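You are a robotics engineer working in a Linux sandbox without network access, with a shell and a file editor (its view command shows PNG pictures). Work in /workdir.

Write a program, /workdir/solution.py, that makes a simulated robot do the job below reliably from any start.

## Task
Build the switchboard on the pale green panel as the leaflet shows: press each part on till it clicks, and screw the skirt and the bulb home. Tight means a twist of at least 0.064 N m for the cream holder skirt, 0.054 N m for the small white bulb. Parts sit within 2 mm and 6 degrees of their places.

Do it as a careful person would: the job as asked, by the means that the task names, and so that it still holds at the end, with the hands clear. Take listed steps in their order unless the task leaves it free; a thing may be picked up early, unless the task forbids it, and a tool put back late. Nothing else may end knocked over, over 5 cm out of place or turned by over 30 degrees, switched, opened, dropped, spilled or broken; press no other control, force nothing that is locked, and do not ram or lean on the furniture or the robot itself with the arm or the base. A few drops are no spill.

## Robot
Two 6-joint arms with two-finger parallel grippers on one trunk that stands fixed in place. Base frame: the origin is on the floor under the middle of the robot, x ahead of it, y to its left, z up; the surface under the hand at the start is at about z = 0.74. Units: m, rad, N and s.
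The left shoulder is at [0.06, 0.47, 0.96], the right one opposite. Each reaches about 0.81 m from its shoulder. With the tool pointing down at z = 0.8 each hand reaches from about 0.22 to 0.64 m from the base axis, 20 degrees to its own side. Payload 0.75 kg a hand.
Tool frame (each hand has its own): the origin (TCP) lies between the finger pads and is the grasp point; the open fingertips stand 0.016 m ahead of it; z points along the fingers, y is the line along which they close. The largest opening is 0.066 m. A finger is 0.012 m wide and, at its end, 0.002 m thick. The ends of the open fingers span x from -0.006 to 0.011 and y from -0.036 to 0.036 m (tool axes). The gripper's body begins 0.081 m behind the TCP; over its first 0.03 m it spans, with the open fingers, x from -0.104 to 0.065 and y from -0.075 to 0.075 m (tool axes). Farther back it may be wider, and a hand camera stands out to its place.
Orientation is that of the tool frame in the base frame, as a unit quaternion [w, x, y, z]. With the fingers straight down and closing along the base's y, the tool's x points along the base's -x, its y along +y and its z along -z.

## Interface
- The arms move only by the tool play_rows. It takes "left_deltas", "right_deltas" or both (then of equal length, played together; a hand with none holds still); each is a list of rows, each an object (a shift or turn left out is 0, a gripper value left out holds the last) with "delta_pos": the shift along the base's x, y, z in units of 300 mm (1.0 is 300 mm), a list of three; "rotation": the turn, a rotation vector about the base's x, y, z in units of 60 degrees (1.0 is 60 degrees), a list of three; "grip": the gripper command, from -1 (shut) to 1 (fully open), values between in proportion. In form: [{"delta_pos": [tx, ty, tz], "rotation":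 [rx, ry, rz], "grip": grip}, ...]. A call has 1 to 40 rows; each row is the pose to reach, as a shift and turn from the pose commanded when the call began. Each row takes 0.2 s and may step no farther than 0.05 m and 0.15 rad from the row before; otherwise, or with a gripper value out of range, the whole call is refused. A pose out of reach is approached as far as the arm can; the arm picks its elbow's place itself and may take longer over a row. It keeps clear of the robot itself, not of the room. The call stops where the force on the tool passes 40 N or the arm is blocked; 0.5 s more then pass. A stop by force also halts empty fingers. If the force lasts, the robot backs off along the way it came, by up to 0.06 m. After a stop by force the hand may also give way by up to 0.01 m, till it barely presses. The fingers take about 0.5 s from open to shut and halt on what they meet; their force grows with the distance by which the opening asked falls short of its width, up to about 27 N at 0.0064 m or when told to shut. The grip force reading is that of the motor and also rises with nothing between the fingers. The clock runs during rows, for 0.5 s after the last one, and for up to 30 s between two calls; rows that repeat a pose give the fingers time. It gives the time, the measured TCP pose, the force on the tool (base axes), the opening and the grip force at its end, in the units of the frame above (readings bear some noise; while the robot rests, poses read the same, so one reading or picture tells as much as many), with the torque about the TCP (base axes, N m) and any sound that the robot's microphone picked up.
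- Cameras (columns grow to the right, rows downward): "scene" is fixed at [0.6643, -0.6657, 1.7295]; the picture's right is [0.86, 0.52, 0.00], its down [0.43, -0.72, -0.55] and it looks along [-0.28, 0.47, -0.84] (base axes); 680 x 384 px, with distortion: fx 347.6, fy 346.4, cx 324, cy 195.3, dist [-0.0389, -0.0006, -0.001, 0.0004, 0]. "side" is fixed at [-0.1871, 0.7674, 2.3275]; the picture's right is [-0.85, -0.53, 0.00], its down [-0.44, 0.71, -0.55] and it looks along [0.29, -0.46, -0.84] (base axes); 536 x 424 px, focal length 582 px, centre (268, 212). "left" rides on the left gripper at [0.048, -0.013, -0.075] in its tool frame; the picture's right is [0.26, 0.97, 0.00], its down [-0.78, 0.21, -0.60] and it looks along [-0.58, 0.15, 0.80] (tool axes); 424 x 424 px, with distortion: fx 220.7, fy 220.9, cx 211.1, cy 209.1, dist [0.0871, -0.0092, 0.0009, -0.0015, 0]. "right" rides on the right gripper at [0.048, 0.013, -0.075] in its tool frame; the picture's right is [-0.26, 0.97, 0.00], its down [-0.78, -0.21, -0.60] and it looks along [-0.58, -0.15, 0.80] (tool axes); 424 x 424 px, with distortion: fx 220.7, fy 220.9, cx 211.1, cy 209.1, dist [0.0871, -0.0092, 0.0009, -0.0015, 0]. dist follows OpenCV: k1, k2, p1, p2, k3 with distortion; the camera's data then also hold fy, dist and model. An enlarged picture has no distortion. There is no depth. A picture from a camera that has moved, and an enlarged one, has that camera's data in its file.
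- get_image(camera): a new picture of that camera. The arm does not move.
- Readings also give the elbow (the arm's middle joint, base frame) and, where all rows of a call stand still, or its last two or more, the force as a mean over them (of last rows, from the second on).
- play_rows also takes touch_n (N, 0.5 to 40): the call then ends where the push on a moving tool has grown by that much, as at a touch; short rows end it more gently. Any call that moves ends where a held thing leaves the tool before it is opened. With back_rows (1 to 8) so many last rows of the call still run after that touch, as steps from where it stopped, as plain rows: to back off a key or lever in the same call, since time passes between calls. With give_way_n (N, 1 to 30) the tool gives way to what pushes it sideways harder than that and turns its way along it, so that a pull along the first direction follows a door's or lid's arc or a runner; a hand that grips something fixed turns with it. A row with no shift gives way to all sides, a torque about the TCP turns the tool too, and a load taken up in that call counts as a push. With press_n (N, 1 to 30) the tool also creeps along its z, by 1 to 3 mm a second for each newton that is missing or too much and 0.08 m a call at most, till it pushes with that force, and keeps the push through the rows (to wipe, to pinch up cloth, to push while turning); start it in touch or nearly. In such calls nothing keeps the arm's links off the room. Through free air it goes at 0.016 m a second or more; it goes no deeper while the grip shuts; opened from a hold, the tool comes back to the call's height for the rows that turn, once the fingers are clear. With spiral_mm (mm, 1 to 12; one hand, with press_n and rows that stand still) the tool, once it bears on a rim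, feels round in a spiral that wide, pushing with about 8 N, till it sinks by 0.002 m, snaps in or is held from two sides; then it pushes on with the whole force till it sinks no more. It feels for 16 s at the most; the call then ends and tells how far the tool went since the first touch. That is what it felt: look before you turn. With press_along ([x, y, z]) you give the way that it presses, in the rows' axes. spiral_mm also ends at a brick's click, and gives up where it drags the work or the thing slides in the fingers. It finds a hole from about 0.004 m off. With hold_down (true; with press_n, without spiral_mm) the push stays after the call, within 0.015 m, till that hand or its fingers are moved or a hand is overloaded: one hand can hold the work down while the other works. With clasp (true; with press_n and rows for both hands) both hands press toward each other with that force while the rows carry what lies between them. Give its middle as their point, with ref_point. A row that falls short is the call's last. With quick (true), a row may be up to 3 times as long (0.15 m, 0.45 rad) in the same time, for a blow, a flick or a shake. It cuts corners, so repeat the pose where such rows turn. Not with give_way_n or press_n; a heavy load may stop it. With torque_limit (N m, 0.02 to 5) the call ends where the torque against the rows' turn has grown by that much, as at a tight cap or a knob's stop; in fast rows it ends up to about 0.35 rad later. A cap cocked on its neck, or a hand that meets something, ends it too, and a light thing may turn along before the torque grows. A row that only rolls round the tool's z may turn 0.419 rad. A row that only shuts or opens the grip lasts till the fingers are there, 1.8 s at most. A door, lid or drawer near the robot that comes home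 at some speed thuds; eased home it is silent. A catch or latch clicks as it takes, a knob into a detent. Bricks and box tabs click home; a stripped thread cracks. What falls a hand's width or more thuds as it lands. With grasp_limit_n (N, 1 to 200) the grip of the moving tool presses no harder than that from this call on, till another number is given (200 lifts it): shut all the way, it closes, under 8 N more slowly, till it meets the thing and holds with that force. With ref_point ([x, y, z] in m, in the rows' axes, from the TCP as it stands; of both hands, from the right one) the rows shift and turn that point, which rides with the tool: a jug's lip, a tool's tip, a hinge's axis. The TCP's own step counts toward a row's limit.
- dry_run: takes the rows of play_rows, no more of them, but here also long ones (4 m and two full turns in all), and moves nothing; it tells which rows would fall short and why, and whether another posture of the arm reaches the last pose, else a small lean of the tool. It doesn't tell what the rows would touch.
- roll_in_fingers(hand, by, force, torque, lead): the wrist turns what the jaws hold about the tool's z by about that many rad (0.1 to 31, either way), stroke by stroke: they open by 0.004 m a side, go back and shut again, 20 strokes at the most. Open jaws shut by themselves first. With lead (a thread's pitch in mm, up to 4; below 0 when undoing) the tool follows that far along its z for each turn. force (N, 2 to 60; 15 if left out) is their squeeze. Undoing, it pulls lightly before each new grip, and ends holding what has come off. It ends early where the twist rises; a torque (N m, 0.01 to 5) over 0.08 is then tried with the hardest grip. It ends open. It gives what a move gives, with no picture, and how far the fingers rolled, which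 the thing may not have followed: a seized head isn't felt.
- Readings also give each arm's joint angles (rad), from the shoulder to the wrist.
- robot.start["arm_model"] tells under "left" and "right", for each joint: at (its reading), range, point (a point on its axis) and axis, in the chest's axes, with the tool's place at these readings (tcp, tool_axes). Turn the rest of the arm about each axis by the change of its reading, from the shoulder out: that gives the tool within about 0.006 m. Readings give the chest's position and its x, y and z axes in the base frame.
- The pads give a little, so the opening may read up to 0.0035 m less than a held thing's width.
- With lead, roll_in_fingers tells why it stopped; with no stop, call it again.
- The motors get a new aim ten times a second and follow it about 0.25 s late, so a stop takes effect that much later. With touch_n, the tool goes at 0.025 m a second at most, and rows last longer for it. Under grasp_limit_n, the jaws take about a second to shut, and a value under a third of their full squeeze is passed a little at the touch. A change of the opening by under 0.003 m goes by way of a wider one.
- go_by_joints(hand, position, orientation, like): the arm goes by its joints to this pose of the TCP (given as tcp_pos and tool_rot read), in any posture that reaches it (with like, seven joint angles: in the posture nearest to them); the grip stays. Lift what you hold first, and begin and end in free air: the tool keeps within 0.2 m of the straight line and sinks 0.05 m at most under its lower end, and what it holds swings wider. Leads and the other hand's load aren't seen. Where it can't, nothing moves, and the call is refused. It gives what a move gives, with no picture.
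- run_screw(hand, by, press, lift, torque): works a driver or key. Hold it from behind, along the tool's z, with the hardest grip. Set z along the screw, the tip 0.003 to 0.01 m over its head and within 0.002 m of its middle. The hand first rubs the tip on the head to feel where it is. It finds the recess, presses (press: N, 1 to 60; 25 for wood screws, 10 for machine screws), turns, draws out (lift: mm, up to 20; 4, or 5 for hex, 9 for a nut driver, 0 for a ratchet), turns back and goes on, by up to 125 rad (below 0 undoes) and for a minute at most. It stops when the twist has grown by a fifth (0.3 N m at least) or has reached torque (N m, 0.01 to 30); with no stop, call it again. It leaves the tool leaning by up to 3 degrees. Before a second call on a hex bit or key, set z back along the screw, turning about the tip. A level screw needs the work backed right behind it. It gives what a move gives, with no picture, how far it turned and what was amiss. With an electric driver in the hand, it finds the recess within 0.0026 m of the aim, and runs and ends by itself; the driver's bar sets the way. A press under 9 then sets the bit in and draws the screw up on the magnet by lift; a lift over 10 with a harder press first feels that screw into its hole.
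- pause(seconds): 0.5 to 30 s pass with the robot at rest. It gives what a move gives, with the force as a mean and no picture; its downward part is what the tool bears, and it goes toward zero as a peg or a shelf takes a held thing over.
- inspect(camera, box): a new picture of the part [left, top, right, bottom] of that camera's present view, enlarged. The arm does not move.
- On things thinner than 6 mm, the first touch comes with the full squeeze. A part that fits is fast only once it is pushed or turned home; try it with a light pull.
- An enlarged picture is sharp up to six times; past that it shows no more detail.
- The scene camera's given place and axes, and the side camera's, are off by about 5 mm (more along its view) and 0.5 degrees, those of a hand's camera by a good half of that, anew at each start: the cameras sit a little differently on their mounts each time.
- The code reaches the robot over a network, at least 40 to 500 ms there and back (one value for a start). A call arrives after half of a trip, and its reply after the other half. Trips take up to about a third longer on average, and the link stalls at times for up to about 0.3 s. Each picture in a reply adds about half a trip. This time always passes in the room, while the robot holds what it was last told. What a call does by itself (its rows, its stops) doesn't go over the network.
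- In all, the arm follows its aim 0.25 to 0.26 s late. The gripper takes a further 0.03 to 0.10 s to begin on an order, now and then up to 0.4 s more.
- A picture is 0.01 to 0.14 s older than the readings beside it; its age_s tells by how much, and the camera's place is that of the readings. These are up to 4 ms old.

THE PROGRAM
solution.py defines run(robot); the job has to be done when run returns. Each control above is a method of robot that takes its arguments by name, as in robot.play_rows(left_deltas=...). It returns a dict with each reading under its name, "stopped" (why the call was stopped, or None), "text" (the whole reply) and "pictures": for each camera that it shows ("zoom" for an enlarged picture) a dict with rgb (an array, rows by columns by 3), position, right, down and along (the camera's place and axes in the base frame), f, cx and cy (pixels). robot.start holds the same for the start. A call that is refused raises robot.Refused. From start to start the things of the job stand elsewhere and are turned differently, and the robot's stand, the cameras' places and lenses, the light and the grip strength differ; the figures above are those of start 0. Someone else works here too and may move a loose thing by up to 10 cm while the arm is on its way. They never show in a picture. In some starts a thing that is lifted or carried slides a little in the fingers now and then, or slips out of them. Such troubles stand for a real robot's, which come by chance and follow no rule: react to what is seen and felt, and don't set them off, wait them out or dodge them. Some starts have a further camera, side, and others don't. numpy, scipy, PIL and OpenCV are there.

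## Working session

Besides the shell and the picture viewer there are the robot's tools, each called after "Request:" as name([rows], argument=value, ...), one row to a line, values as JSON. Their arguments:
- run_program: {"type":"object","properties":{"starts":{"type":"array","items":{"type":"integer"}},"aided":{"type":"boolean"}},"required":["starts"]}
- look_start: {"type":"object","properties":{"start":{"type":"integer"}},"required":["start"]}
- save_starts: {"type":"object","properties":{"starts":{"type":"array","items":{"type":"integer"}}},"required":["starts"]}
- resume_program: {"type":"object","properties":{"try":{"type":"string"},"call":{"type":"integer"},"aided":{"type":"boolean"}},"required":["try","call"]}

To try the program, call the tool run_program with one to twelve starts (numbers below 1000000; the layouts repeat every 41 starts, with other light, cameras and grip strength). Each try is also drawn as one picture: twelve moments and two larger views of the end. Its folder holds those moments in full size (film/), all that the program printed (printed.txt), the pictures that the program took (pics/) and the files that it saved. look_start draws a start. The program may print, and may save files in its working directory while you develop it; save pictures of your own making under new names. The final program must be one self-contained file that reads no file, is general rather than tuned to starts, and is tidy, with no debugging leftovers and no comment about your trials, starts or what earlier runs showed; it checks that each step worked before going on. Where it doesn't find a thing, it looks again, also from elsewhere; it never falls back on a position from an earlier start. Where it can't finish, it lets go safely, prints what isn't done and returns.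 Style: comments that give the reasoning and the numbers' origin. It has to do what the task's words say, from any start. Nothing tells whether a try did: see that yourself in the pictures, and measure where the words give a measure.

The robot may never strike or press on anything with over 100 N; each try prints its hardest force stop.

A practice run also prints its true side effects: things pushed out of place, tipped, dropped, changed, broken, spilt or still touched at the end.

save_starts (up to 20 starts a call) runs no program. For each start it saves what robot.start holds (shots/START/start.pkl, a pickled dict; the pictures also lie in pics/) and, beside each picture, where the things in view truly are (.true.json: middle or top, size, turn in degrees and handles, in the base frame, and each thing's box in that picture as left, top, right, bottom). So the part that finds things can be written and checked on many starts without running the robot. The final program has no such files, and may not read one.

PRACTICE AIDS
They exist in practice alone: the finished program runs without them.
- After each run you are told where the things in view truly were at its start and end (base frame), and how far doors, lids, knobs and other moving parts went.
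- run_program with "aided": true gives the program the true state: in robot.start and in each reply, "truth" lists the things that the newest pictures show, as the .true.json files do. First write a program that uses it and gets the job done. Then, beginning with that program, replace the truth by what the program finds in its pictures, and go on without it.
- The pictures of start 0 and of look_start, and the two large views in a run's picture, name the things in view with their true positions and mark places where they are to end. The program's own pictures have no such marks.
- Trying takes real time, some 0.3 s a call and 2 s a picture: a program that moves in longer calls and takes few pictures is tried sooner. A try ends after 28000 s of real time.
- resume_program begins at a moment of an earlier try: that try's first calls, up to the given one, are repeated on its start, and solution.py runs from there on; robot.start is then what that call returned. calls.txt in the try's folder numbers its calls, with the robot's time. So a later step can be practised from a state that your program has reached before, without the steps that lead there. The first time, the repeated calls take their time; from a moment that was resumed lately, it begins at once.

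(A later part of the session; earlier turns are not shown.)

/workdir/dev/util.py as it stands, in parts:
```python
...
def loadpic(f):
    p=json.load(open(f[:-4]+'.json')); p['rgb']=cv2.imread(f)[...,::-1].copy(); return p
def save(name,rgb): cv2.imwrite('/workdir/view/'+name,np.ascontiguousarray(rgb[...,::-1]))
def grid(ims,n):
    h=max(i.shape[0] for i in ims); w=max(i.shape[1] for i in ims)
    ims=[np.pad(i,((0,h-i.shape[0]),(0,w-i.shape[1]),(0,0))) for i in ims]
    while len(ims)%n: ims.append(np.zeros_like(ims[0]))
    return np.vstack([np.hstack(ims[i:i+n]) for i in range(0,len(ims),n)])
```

View /workdir/view/td0.png

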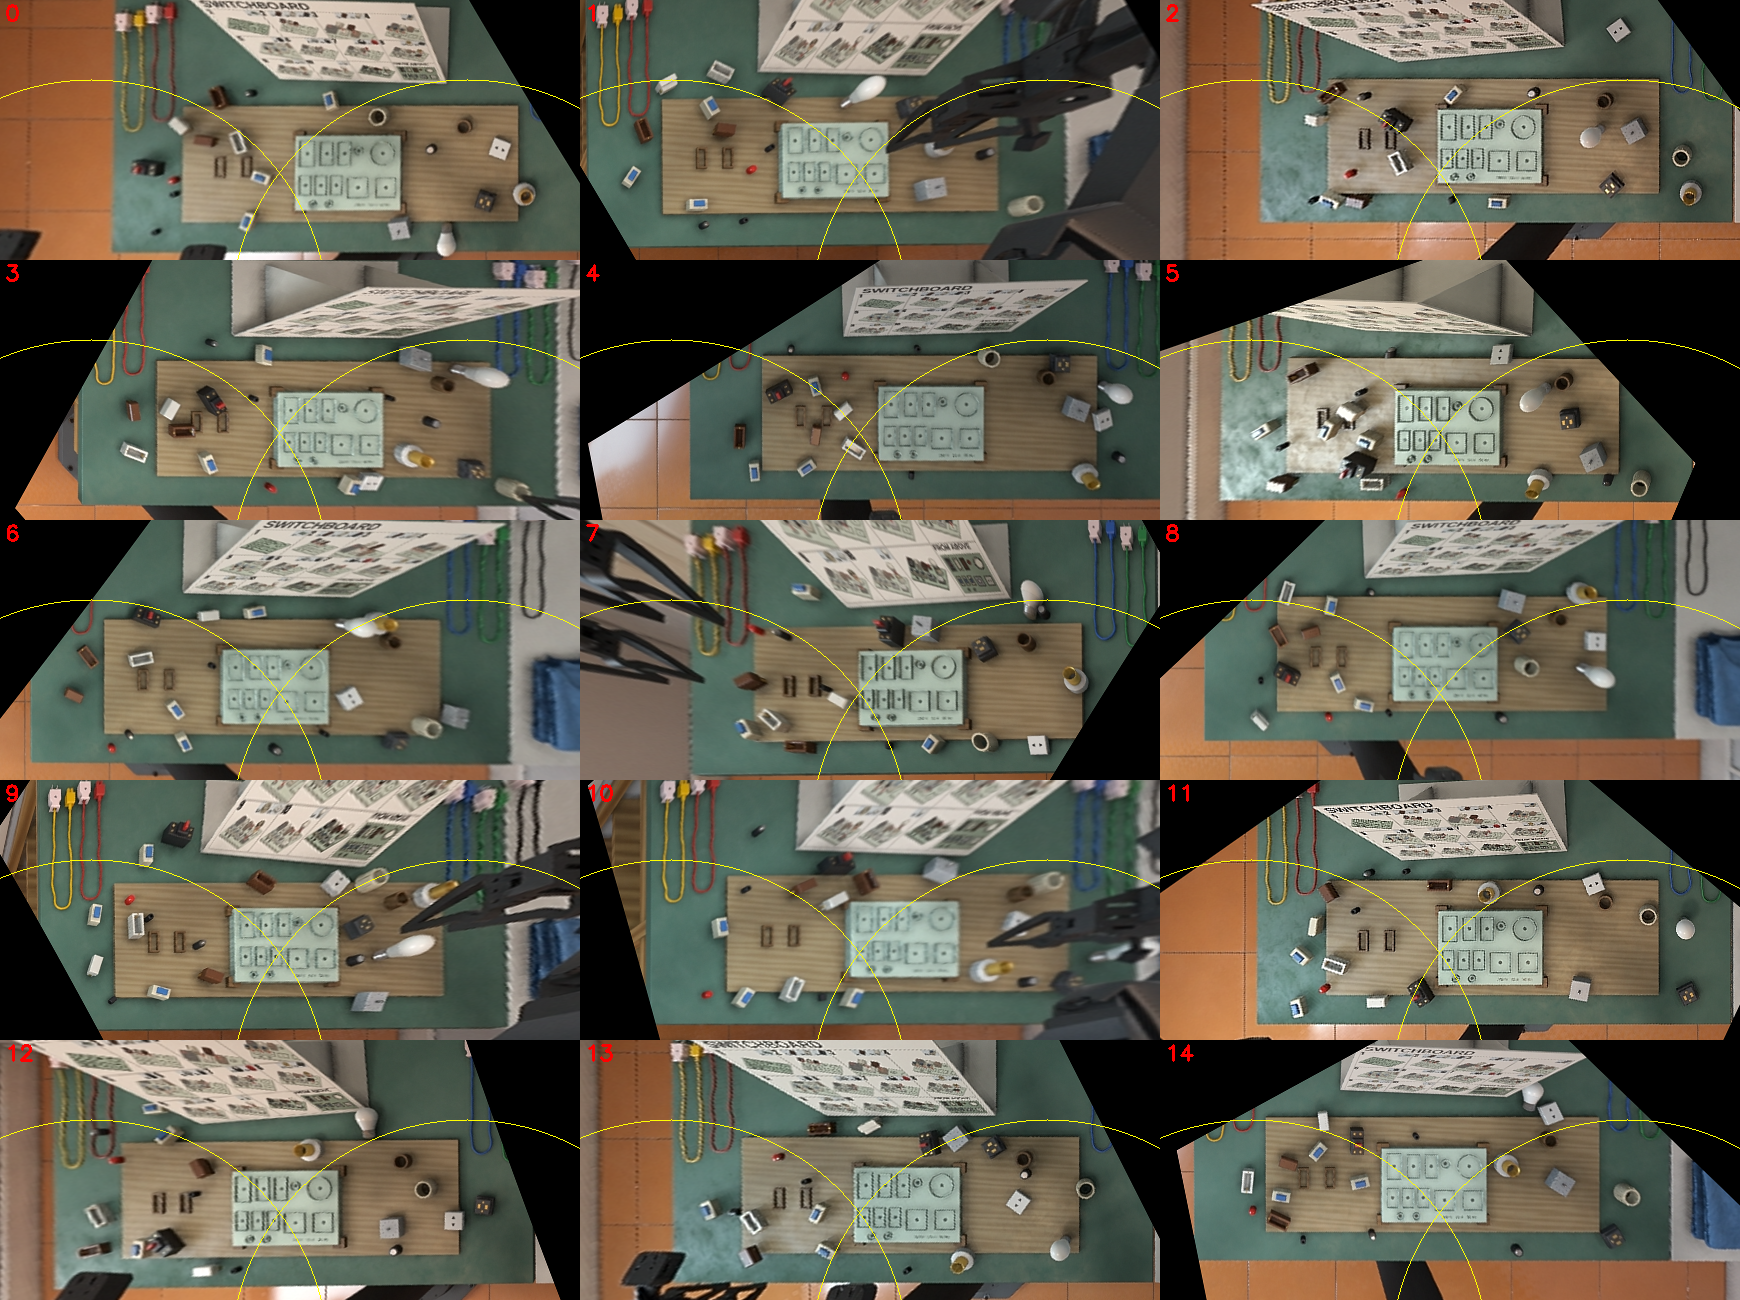

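View /workdir/view/td1.png

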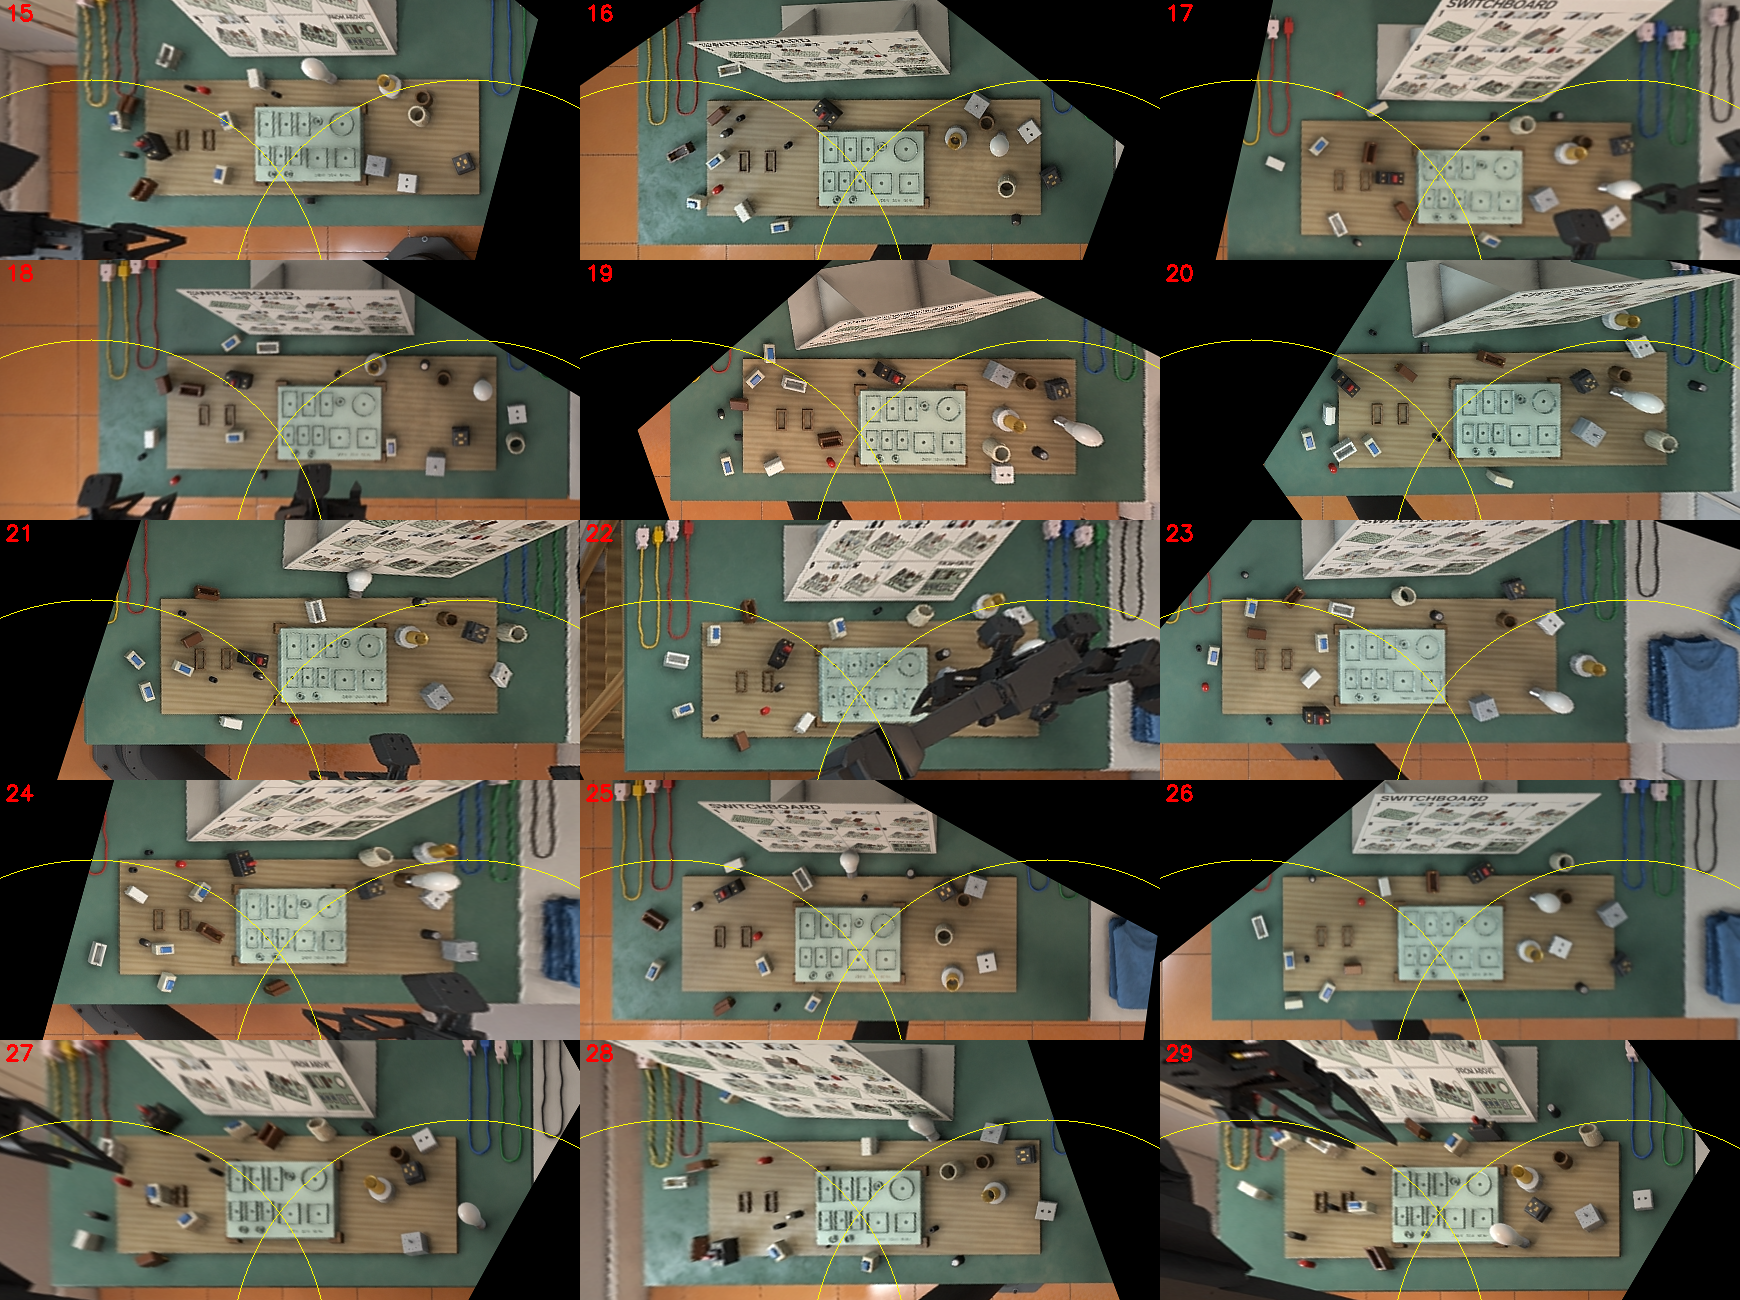

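View /workdir/view/td2.png

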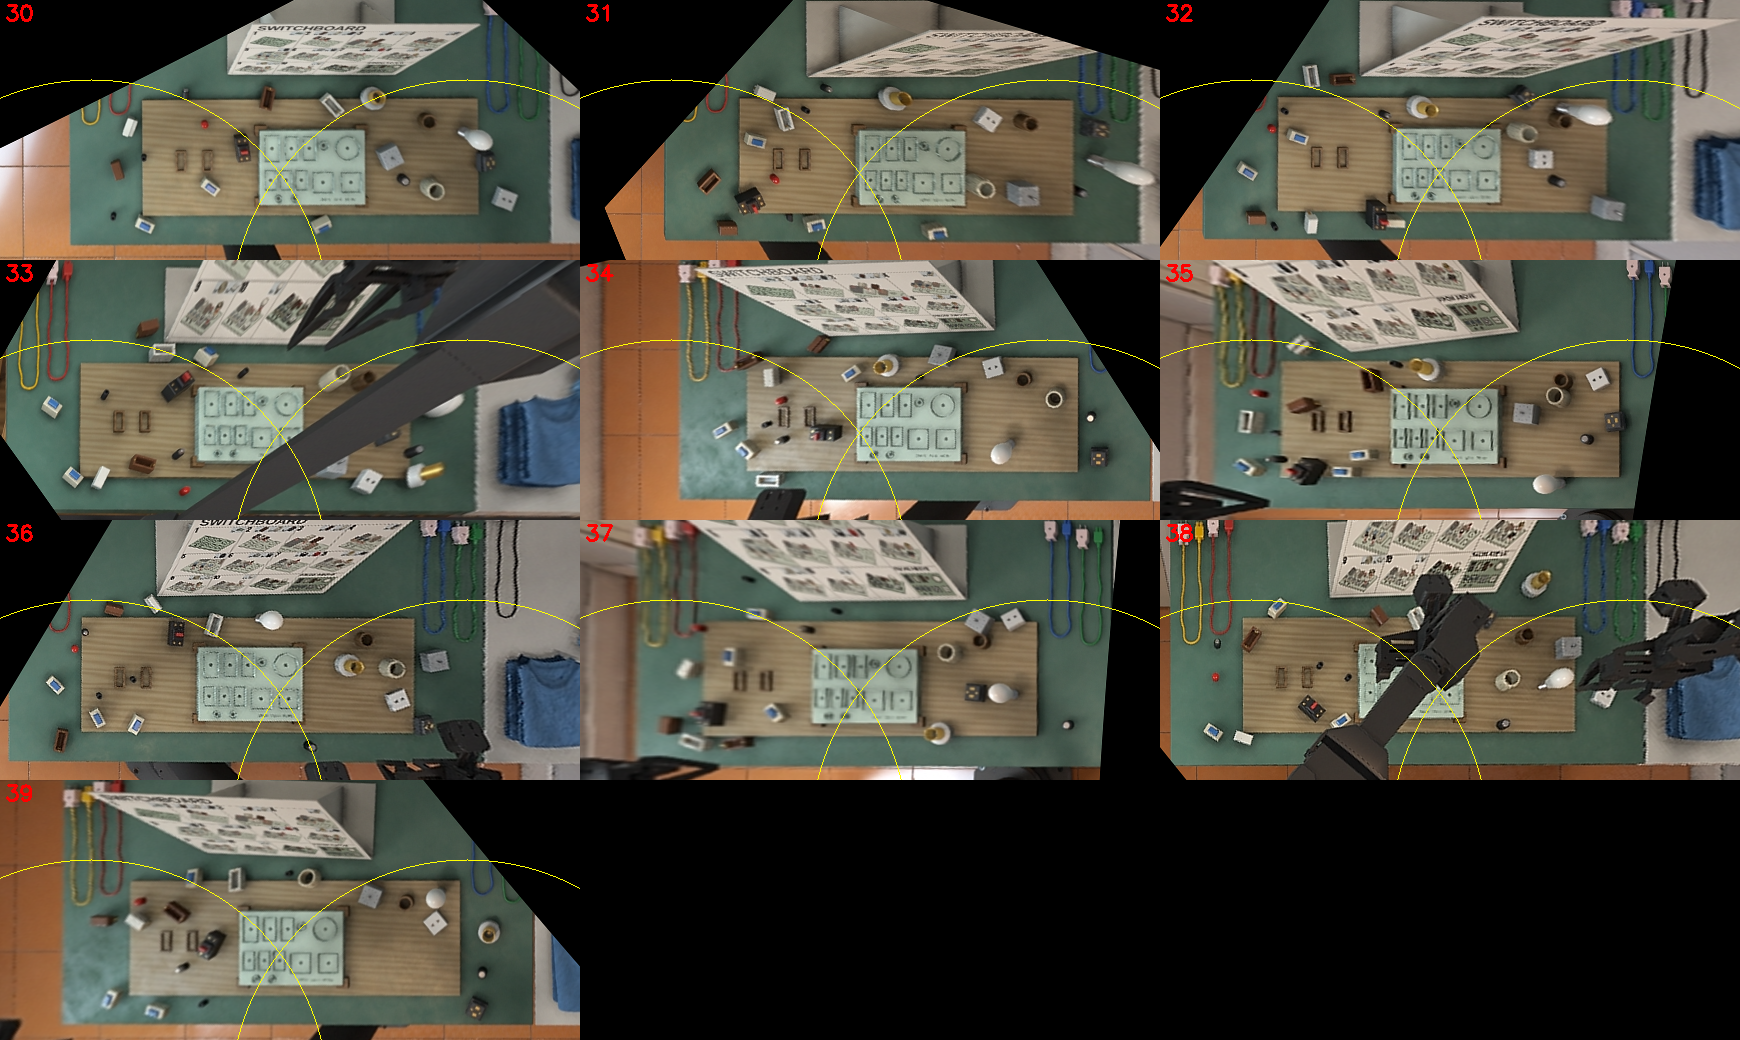

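```bash
cd /workdir
cat > dev/kin0.py <<'EOF'
import numpy as np
from scipy.spatial.transform import Rotation as Rot
def rx(a): c,s=np.cos(a),np.sin(a); return np.array([[1,0,0],[0,c,-s],[0,s,c]])
def ry(a): c,s=np.cos(a),np.sin(a); return np.array([[c,0,s],[0,1,0],[-s,0,c]])
def rz(a): c,s=np.cos(a),np.sin(a); return np.array([[c,-s,0],[s,c,0],[0,0,1]])
def T_(R,p): T=np.eye(4); T[:3,:3]=R; T[:3,3]=p; return T
def quat(q): return Rot.from_quat(q,scalar_first=True).as_matrix()
def rv(R): return Rot.from_matrix(R).as_rotvec()
def ex(v): return Rot.from_rotvec(v).as_matrix()
SG={'left':-1,'right':1}
def joints(r,h):
    q=np.array(r[h+'_joint angles'])[[0,1,3,4,5,6]]; q[[0,3,5]]*=SG[h]; return q
def fk(q,h):
    S=np.array([.06,-.47*SG[h],.96])
    W=S+rz(q[0])@(ry(q[1])@[.06,0,.3]+ry(q[1]+q[2])@[0,0,.3])
    R=rz(q[0])@ry(q[1]+q[2])@rz(q[3])@ry(q[4])@rz(q[5])
    return T_(R,W+R[:,2]*.1998)
def pose(r,h): return T_(quat(r[h+'_tool_rot']),r[h+'_tcp_pos'])
DOWN=np.diag([-1.,1,-1])
class Arm:
    def __init__(s,robot,h):
        s.robot,s.h=robot,h; s.r=robot.start; s.cmd=pose(s.r,h)
    @property
    def T(s): return pose(s.r,s.h)
    def go(s,T,step=.03,rstep=.12,grip=None,hold=0,rel=None,**kw):
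        """open loop in the commanded frame"""
        A=s.cmd if rel is None else rel
        d=T[:3,3]-A[:3,3]; w=rv(T[:3,:3]@A[:3,:3].T)
        n=int(max(1,np.ceil(np.linalg.norm(d)/step),np.ceil(np.linalg.norm(w)/rstep)))
        rows=[dict(delta_pos=(d*(i+1)/n/.3).tolist(),rotation=(w*(i+1)/n/(np.pi/3)).tolist()) for i in range(n)]
        rows+= [dict(rows[-1]) for _ in range(hold)]
        if grip is not None:
            for x in rows: x['grip']=grip
        s.r=s.robot.play_rows(**{s.h+'_deltas':rows},**kw)
        s.cmd=T_(ex(w)@s.cmd[:3,:3],s.cmd[:3,3]+d)
        if s.r['stopped']: print('STOPPED',s.r['stopped'])
        return s.r
EOF
cat > solution.py <<'EOF'
import sys; sys.path.insert(0,'/workdir/dev')
from kin0 import *
import pickle,time
def run(robot):
    log=[]
    rng=np.random.default_rng(0)
    C=np.array([.42,-.13,.77])
    L=Arm(robot,'left'); L.go(T_(DOWN@rz(0.5),[.3,.35,1.0]))
    a=Arm(robot,'right')
    for i in range(45):
        while True:
            yaw=rng.uniform(-.6,1.7); R=rz(yaw)@ry(-rng.uniform(-.1,.6))@rx(rng.normal()*.15)@DOWN
            d=R@np.array([-.45,-.1,.88]); dist=rng.uniform(.17,.30)
            cam=C+rng.normal(size=3)*[.03,.03,0]-d*dist
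            p=cam-R@[.048,.013,-.075]
            W=p-R[:,2]*.2
            if p[2]>.83 and .3<np.linalg.norm(W-[.06,-.47,.96])<.59: break
        r=a.go(T_(R,p),hold=1)
        g=robot.get_image(camera='right')
        log.append(dict(r={k:v for k,v in r.items()},cmd=a.cmd.copy(),pic=g['pictures']['right']))
        print(i,np.round((a.T[:3,3]-p)*1e3,1),np.round(np.degrees(rv(a.T[:3,:3]@R.T)),2),np.round((fk(joints(r,'right'),'right')[:3,3]-a.T[:3,3])*1e3,1),r['right_ft_force'])
    pickle.dump(log,open('log.pkl','wb'))
    a.go(T_(DOWN,[.42,-.14,.92]),hold=1)
    g=robot.get_image(camera='right')
    for y in (0,70,140):
        for x in (30,100,170,240):
            robot.inspect(camera='right', box=[x,y,x+90,y+90])
EOF
```

```text
(no output)
```

Request:
run_program(starts=[0])

```text
start 0: the program ran to its end; ended at 139 s after 105 calls; force stops 0; side effects: none; picture: runs/005_start0/film.png
truly, at the start (base frame, m): black circuit breaker middle [0.453, 0.325, 0.761], turned 171.0 degrees; white fuse base middle [0.517, 0.093, 0.758], turned 111.0 degrees; white fuse carrier middle [0.558, 0.234, 0.762], turned 137.0 degrees; brown fuse base middle [0.626, 0.149, 0.755], turned 118.0 degrees; brown fuse carrier middle [0.521, 0.173, 0.762], turned 170.0 degrees; cream light switch middle [0.618, -0.129, 0.758], turned 110.0 degrees; cream light switch middle [0.323, 0.069, 0.761], turned -112.0 degrees; cream light switch middle [0.43, 0.037, 0.761], turned 161.0 degrees; rubber cable bush middle [0.292, 0.309, 0.748], turned 177.0 degrees; rubber cable bush middle [0.385, 0.263, 0.748], turned 73.0 degrees; pilot lamp body middle [0.637, 0.074, 0.752], turned -161.0 degrees; red lamp lens middle [0.42, 0.266, 0.748], turned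 -18.0 degrees; grey fan regulator middle [0.301, -0.304, 0.763], turned -82.0 degrees; black regulator knob middle [0.497, -0.379, 0.757], turned -52.0 degrees; outlet contact base middle [0.369, -0.514, 0.759], turned -109.0 degrees; white outlet cover middle [0.498, -0.55, 0.755], turned -111.0 degrees
truly, at the end (base frame, m): black circuit breaker middle [0.453, 0.325, 0.761], turned 171.0 degrees; white fuse base middle [0.517, 0.093, 0.758], turned 111.0 degrees; white fuse carrier middle [0.558, 0.234, 0.762], turned 137.0 degrees; brown fuse base middle [0.626, 0.149, 0.755], turned 118.0 degrees; brown fuse carrier middle [0.521, 0.173, 0.762], turned 170.0 degrees; cream light switch middle [0.618, -0.129, 0.758], turned 110.0 degrees; cream light switch middle [0.323, 0.069, 0.761], turned -112.0 degrees; cream light switch middle [0.43, 0.037, 0.761], turned 161.0 degrees; rubber cable bush middle [0.292, 0.309, 0.748], turned 177.0 degrees; rubber cable bush middle [0.385, 0.263, 0.748], turned 73.0 degrees; pilot lamp body middle [0.637, 0.074, 0.752], turned -161.0 degrees; red lamp lens middle [0.42, 0.266, 0.748], turned -18.0 degrees; grey fan regulator middle [0.301, -0.304, 0.763], turned -82.0 degrees; black regulator knob middle [0.497, -0.379, 0.757], turned -52.0 degrees; outlet contact base middle [0.369, -0.514, 0.759], turned -109.0 degrees; white outlet cover middle [0.498, -0.55, 0.755], turned -111.0 degrees
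 -0.2 -0.3] [7.8, 12.1, -4.4]
12 [-4.1 -1.3  0.7] [ 0.36  1.3  -0.26] [ 0.1  0.6 -0.2] [-14.7, -10.1, -3.6]
13 [-0.6 -0.4  5.1] [ 0.5   1.23 -0.  ] [0.4 0.2 0. ] [1.4, 1.5, 5.2]
14 [-3.7 -1.1 -9.2] [-0.97  2.38 -0.19] [ 0.3  0.  -0.5] [11.1, 13.3, -4.4]
15 [-5.  -1.3  1.2] [-0.24  1.29  0.58] [ 0.7  0.  -0.2] [-15.4, -5.3, 2.4]
16 [ -1.7  -2.3 -11. ] [-0.81  2.29  0.11] [ 0.7  0.1 -0. ] [-1.9, -1.8, -9.2]
17 [0.3 1.  7.7] [ 1.14 -0.04  0.45] [0.6 0.4 0. ] [1.5, 1.4, 4.4]
18 [-4.8 -1.4  2.6] [0.24 1.32 0.33] [ 0.8 -0.1 -0.1] [-13.7, -5.5, 0.4]
19 [-4.2 -0.1 -7.1] [0.2  1.87 0.78] [0.4 0.1 0.3] [12.9, 6.2, -6.3]
20 [-2.3 -3.9  2.4] [-0.36 -0.41  0.19] [0.5 0.6 0.3] [-7.9, -13.1, 1.6]
21 [-4.  -2.2  0.3] [0.4  0.75 0.06] [ 0.1  0.2 -0.7] [-16.2, -12.0, -1.1]
22 [-2.1 -3.3 -0.3] [ 0.06  1.34 -0.64] [0.5 0.3 0.4] [-14.0, -15.5, -0.2]
23 [-1.  -3.8  1.2] [-0.17 -0.04  0.67] [0.3 0.9 0.1] [-3.2, -18.0, 2.5]
24 [-2.6 -1.7 -0.5] [-0.19  1.36 -0.36] [ 0.   0.1 -0.6] [-22.9, -19.2, -2.4]
25 [-2.2 -4.6 -8.9] [-0.82  1.24 -0.04] [ 0.1  0.4 -0.5] [11.4, 13.1, -3.6]
26 [-0.1 -2.3 -6.4] [-0.6   0.12  0.26] [-0.1  0.5 -0.3] [5.8, 12.0, -5.6]
27 [-3.7 -1.9  1.1] [ 0.73  0.17 -0.25] [ 0.6  0.2 -0.4] [-13.7, -8.7, -3.6]
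28 [-1.1  1.1  3. ] [0.2  1.3  0.28] [ 0.3  0.2 -0.1] [6.4, 2.5, 1.3]
29 [-2.1 -4.1  0.6] [ 0.45  1.34 -0.16] [ 0.1 -0.2 -0.3] [-14.5, -7.0, -1.5]
30 [-1.1 -4.3 -1.1] [-0.09 -0.33  0.32] [ 0.5  0.4 -0.1] [-9.9, -19.9, -2.6]
31 [-0.8 -3.2 -9.6] [-1.33  0.2   0.31] [ 0.2  0.7 -0. ] [5.0, 16.0, -3.3]
32 [-3.8  1.   4.2] [ 0.7   1.19 -0.21] [ 0.4 -0.4 -0.2] [-14.7, -1.1, -0.5]
33 [-3.2 -4.7  3.5] [0.3  1.07 0.09] [-0.   0.2 -0.8] [-10.0, -10.5, -0.4]
34 [-3.2 -1.1 -9.7] [-0.38  2.7   0.16] [ 0.6  0.1 -0. ] [0.7, 2.3, -8.4]
35 [-1.6 -5.   0.3] [-0.22 -0.19  0.44] [0.4 0.7 0.2] [-7.7, -17.2, -0.3]
36 [ -5.2  -2.3 -16.1] [-2.05  0.72  0.23] [ 0.2  0.8 -0.3] [0.0, 1.5, -9.2]
37 [-1.6 -3.7  0.2] [-0.28 -0.24  0.37] [-0.2  0.4 -0.9] [-5.9, -22.3, -1.3]
38 [-1.5  0.2 -2.9] [ 0.02  1.29 -0.1 ] [-0.1  0.2 -0.4] [7.9, 5.4, -4.6]
39 [-0.7 -4.8  0.7] [ 0.04 -0.18 -0.17] [0.1 0.5 0.4] [-5.7, -14.2, -2.6]
40 [-4.8 -3.8  1.4] [0.09 1.01 0.13] [0.1 0.4 0.3] [-10.5, -9.7, 2.3]
41 [-5.  -1.1  2. ] [ 0.09  1.9  -0.21] [ 0.1  0.2 -0.6] [-15.9, -9.6, -1.8]
42 [-1.7 -4.6  0.2] [-0.06  1.3  -0.1 ] [ 0.3 -0.1 -0.3] [-10.8, -11.6, -1.7]
43 [-3.3 -1.7  1.3] [-0.14  1.8  -0.11] [ 0.4 -0.3  0. ] [-18.2, -12.1, -4.5]
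44 [-2.1 -4.1 -9.7] [-0.38  2.31 -0.21] [ 0.5  0.  -0.3] [15.5, 11.1, -2.8]
```

```bash
cd /workdir; cat >> dev/util.py <<'EOF'
def stitch(pics,F=1000.):
    """zoom pictures of one camera pose -> one picture"""
    lo=np.min([[-p['cx']/p['f'],-p['cy']/p['f']] for p in pics],0); hi=np.max([[(424-p['cx'])/p['f'],(424-p['cy'])/p['f']] for p in pics],0)
    W,H=((hi-lo)*F).astype(int); can=np.zeros((H,W,3),np.uint8)
    for p in pics:
        s=F/p['f']; M=np.array([[s,0,-p['cx']*s-lo[0]*F],[0,s,-p['cy']*s-lo[1]*F]])
        w=cv2.warpAffine(p['rgb'],M,(W,H),flags=cv2.INTER_CUBIC); m=cv2.erode(cv2.warpAffine(np.ones(p['rgb'].shape[:2],np.uint8),M,(W,H)),np.ones((7,7)))
        can[m>0]=w[m>0]
    q=dict(pics[0]); q.update(rgb=can,f=F,cx=-lo[0]*F,cy=-lo[1]*F); return q
EOF
python3 -c "
import sys; sys.path.insert(0,'dev')
from util import *
fs=sorted(glob.glob('runs/005_start0/pics/*_zoom.png'))
q=stitch([loadpic(f) for f in fs],900)
print(q['rgb'].shape)
save('a.png',q['rgb'])
log=pickle.load(open('runs/005_start0/log.pkl','rb'))
save('b.png',grid([l['pic']['rgb'] for l in log[:6]],3))
"
```

```text
(902, 1189, 3)
```

View /workdir/view/a.png

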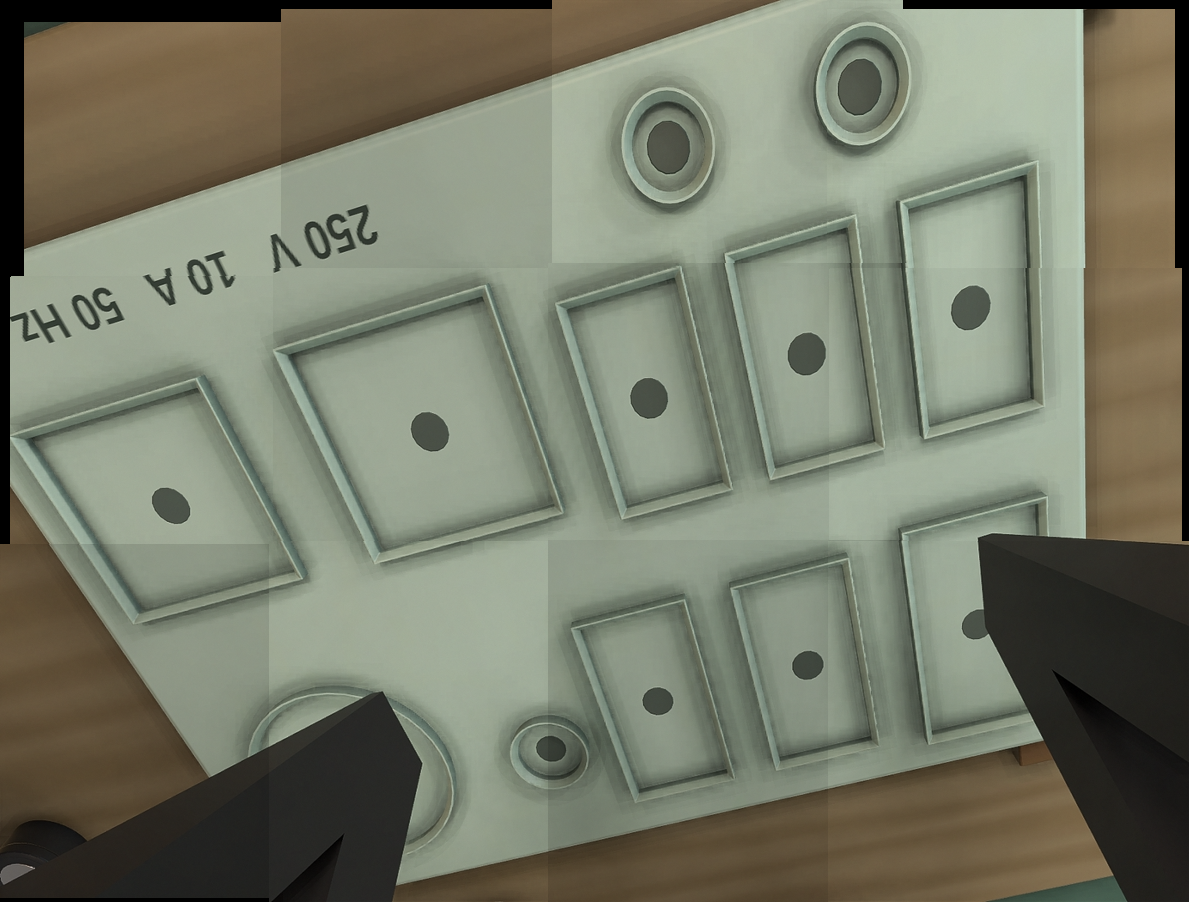

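View /workdir/view/b.png

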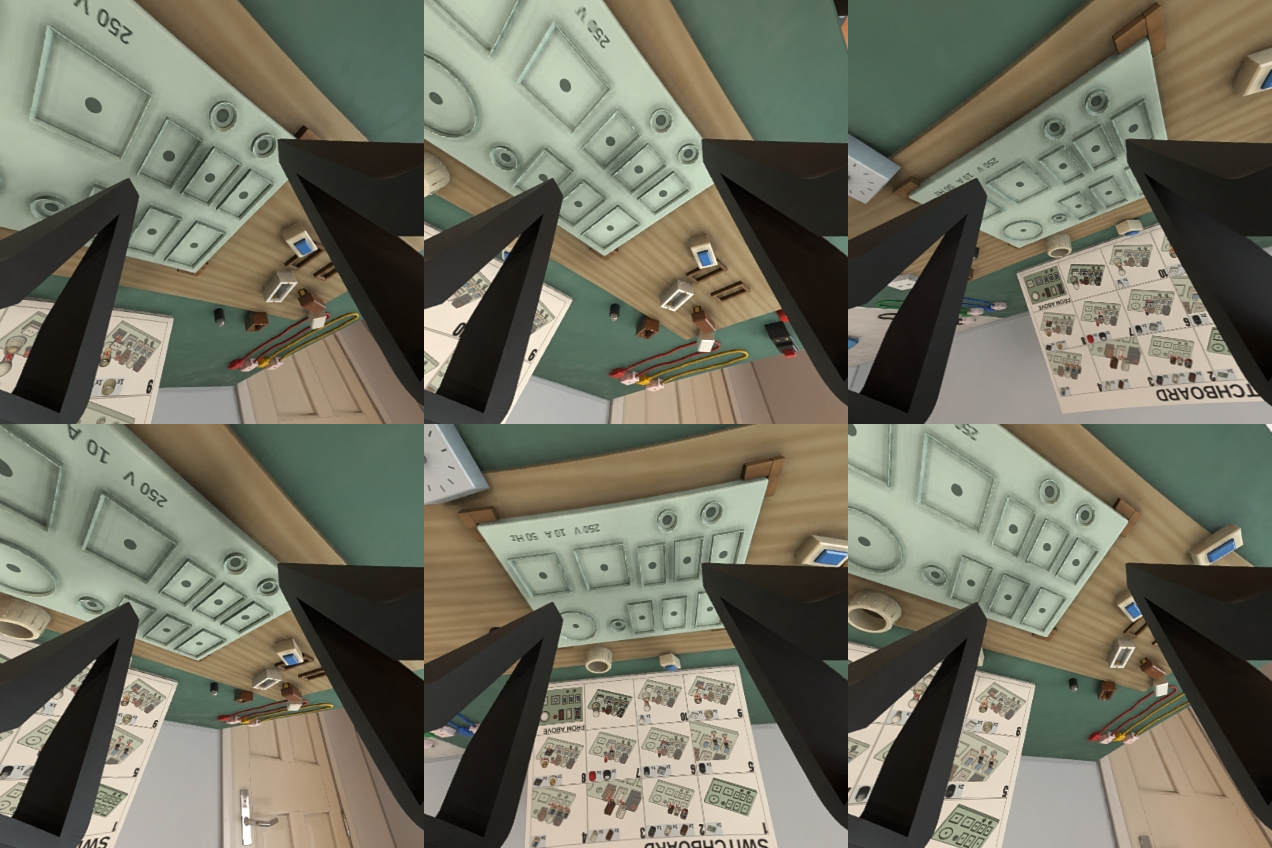

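```bash
cd /workdir; cat > dev/ba0.py <<'EOF'
import sys; sys.path.insert(0,'/workdir/dev')
from util import *; from kin0 import *
from scipy.optimize import least_squares
def undist(p,uv):
    uv=np.asarray(uv,float).reshape(-1,1,2)
    K=np.array([[p['f'],0,p['cx']],[0,p.get('fy',p['f']),p['cy']],[0,0,1]])
    return cv2.undistortPointsIter(uv,K,np.array(p.get('dist',np.zeros(5)),float),None,None,(3,30,1e-9))[:,0]
def camT(p):
    R=np.array([p['right'],p['down'],p['along']]).T; u,_,v=np.linalg.svd(R); return T_(u@v,p['position'])
def dots(p):
    g=p['rgb'].astype(np.float32); y=g[...,1]
    bg=cv2.morphologyEx(cv2.GaussianBlur(y,(0,0),.7),cv2.MORPH_CLOSE,cv2.getStructuringElement(2,(25,25)))
    rel=y/np.maximum(bg,1)
    m=((rel<.62)&(bg>110)).astype(np.uint8)
    n,lab,st,ce=cv2.connectedComponentsWithStats(m,connectivity=4)
    out=[]
    for i in range(1,n):
        x,y0,w,h,a=st[i]
        if a<8 or a>500 or x<3 or y0<3 or x+w>421 or y0+h>421: continue
        sl=np.s_[y0-3:y0+h+3,x-3:x+w+3]; mm=(lab[sl]==i).astype(np.uint8)
        yy,xx=np.nonzero(mm); C=np.cov(xx,yy)+np.eye(2)/12; e=np.linalg.eigvalsh(C)
        if a/(4*np.pi*np.sqrt(e[0]*e[1]))<.93 or e[1]/e[0]>7: continue
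        d1=cv2.dilate(mm,np.ones((3,3))); ring=(cv2.dilate(mm,np.ones((5,5)))>0)&(d1==0)
        c=g[sl][ring].mean(0)
        if not(c[1]>c[0]*1.03 and c[1]>90): continue
        hi=np.median(y[sl][ring]); lo=np.percentile(y[sl][mm>0],30)
        wgt=np.clip((hi*.9-y[sl])/(hi*.9-lo*1.1),0,1)*d1
        Y,X=np.mgrid[sl]; out.append([(X*wgt).sum()/wgt.sum(),(Y*wgt).sum()/wgt.sum(),a])
    return np.array(out).reshape(-1,3)
def onplane(p,T,uv,z):
    n=undist(p,uv); d=np.c_[n,np.ones(len(n))]@T[:3,:3].T
    return T[:3,3]+d*((z-T[2,3])/d[:,2])[:,None]
if __name__=='__main__':
    log=pickle.load(open('runs/005_start0/log.pkl','rb'))
    np.set_printoptions(precision=4,suppress=True,linewidth=200)
    im=np.zeros((700,900,3),np.uint8)
    for k,l in enumerate(log):
        p=l['pic']; d=dots(p); X=onplane(p,camT(p),d[:,:2],.765)
        if k in(4,): print(X)
        for x in X: cv2.circle(im,(int((0.05-x[1])*2500),int((.56-x[0])*2500)),2,(255,255,255),-1)
    save('a.png',im)
EOF
python3 dev/ba0.py
```

```text
[[ 0.369  -0.0959  0.765 ]
 [ 0.369  -0.1355  0.765 ]
 [ 0.414  -0.0773  0.765 ]
 [ 0.4142 -0.1151  0.765 ]
 [ 0.4142 -0.1529  0.765 ]
 [ 0.4085 -0.2062  0.765 ]
 [ 0.4087 -0.2763  0.765 ]]Traceback (most recent call last):
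  File "/workdir/dev/ba0.py", line 38, in <module>
    p=l['pic']; d=dots(p); X=onplane(p,camT(p),d[:,:2],.765)
                             ~~~~~~~^^^^^^^^^^^^^^^^^^^^^^^^
  File "/workdir/dev/ba0.py", line 31, in onplane
    n=undist(p,uv); d=np.c_[n,np.ones(len(n))]@T[:3,:3].T
  File "/workdir/dev/ba0.py", line 7, in undist
    return cv2.undistortPointsIter(uv,K,np.array(p.get('dist',np.zeros(5)),float),None,None,(3,30,1e-9))[:,0]
           ~~~~~~~~~~~~~~~~~~~~~~~^^^^^^^^^^^^^^^^^^^^^^^^^^^^^^^^^^^^^^^^^^^^^^^^^^^^^^^^^^^^^^^^^^^^^^
cv2.error: OpenCV(4.12.0) /io/opencv/modules/calib3d/src/undistort.dispatch.cpp:347: error: (-215:Assertion failed) CV_IS_MAT(_src) && CV_IS_MAT(_dst) && (_src->rows == 1 || _src->cols == 1) && (_dst->rows == 1 || _dst->cols == 1) && _src->cols + _src->rows - 1 == _dst->rows + _dst->cols - 1 && (CV_MAT_TYPE(_src->type) == CV_32FC2 || CV_MAT_TYPE(_src->type) == CV_64FC2) && (CV_MAT_TYPE(_dst->type) == CV_32FC2 || CV_MAT_TYPE(_dst->type) == CV_64FC2) in function 'cvUndistortPointsInternal'
```

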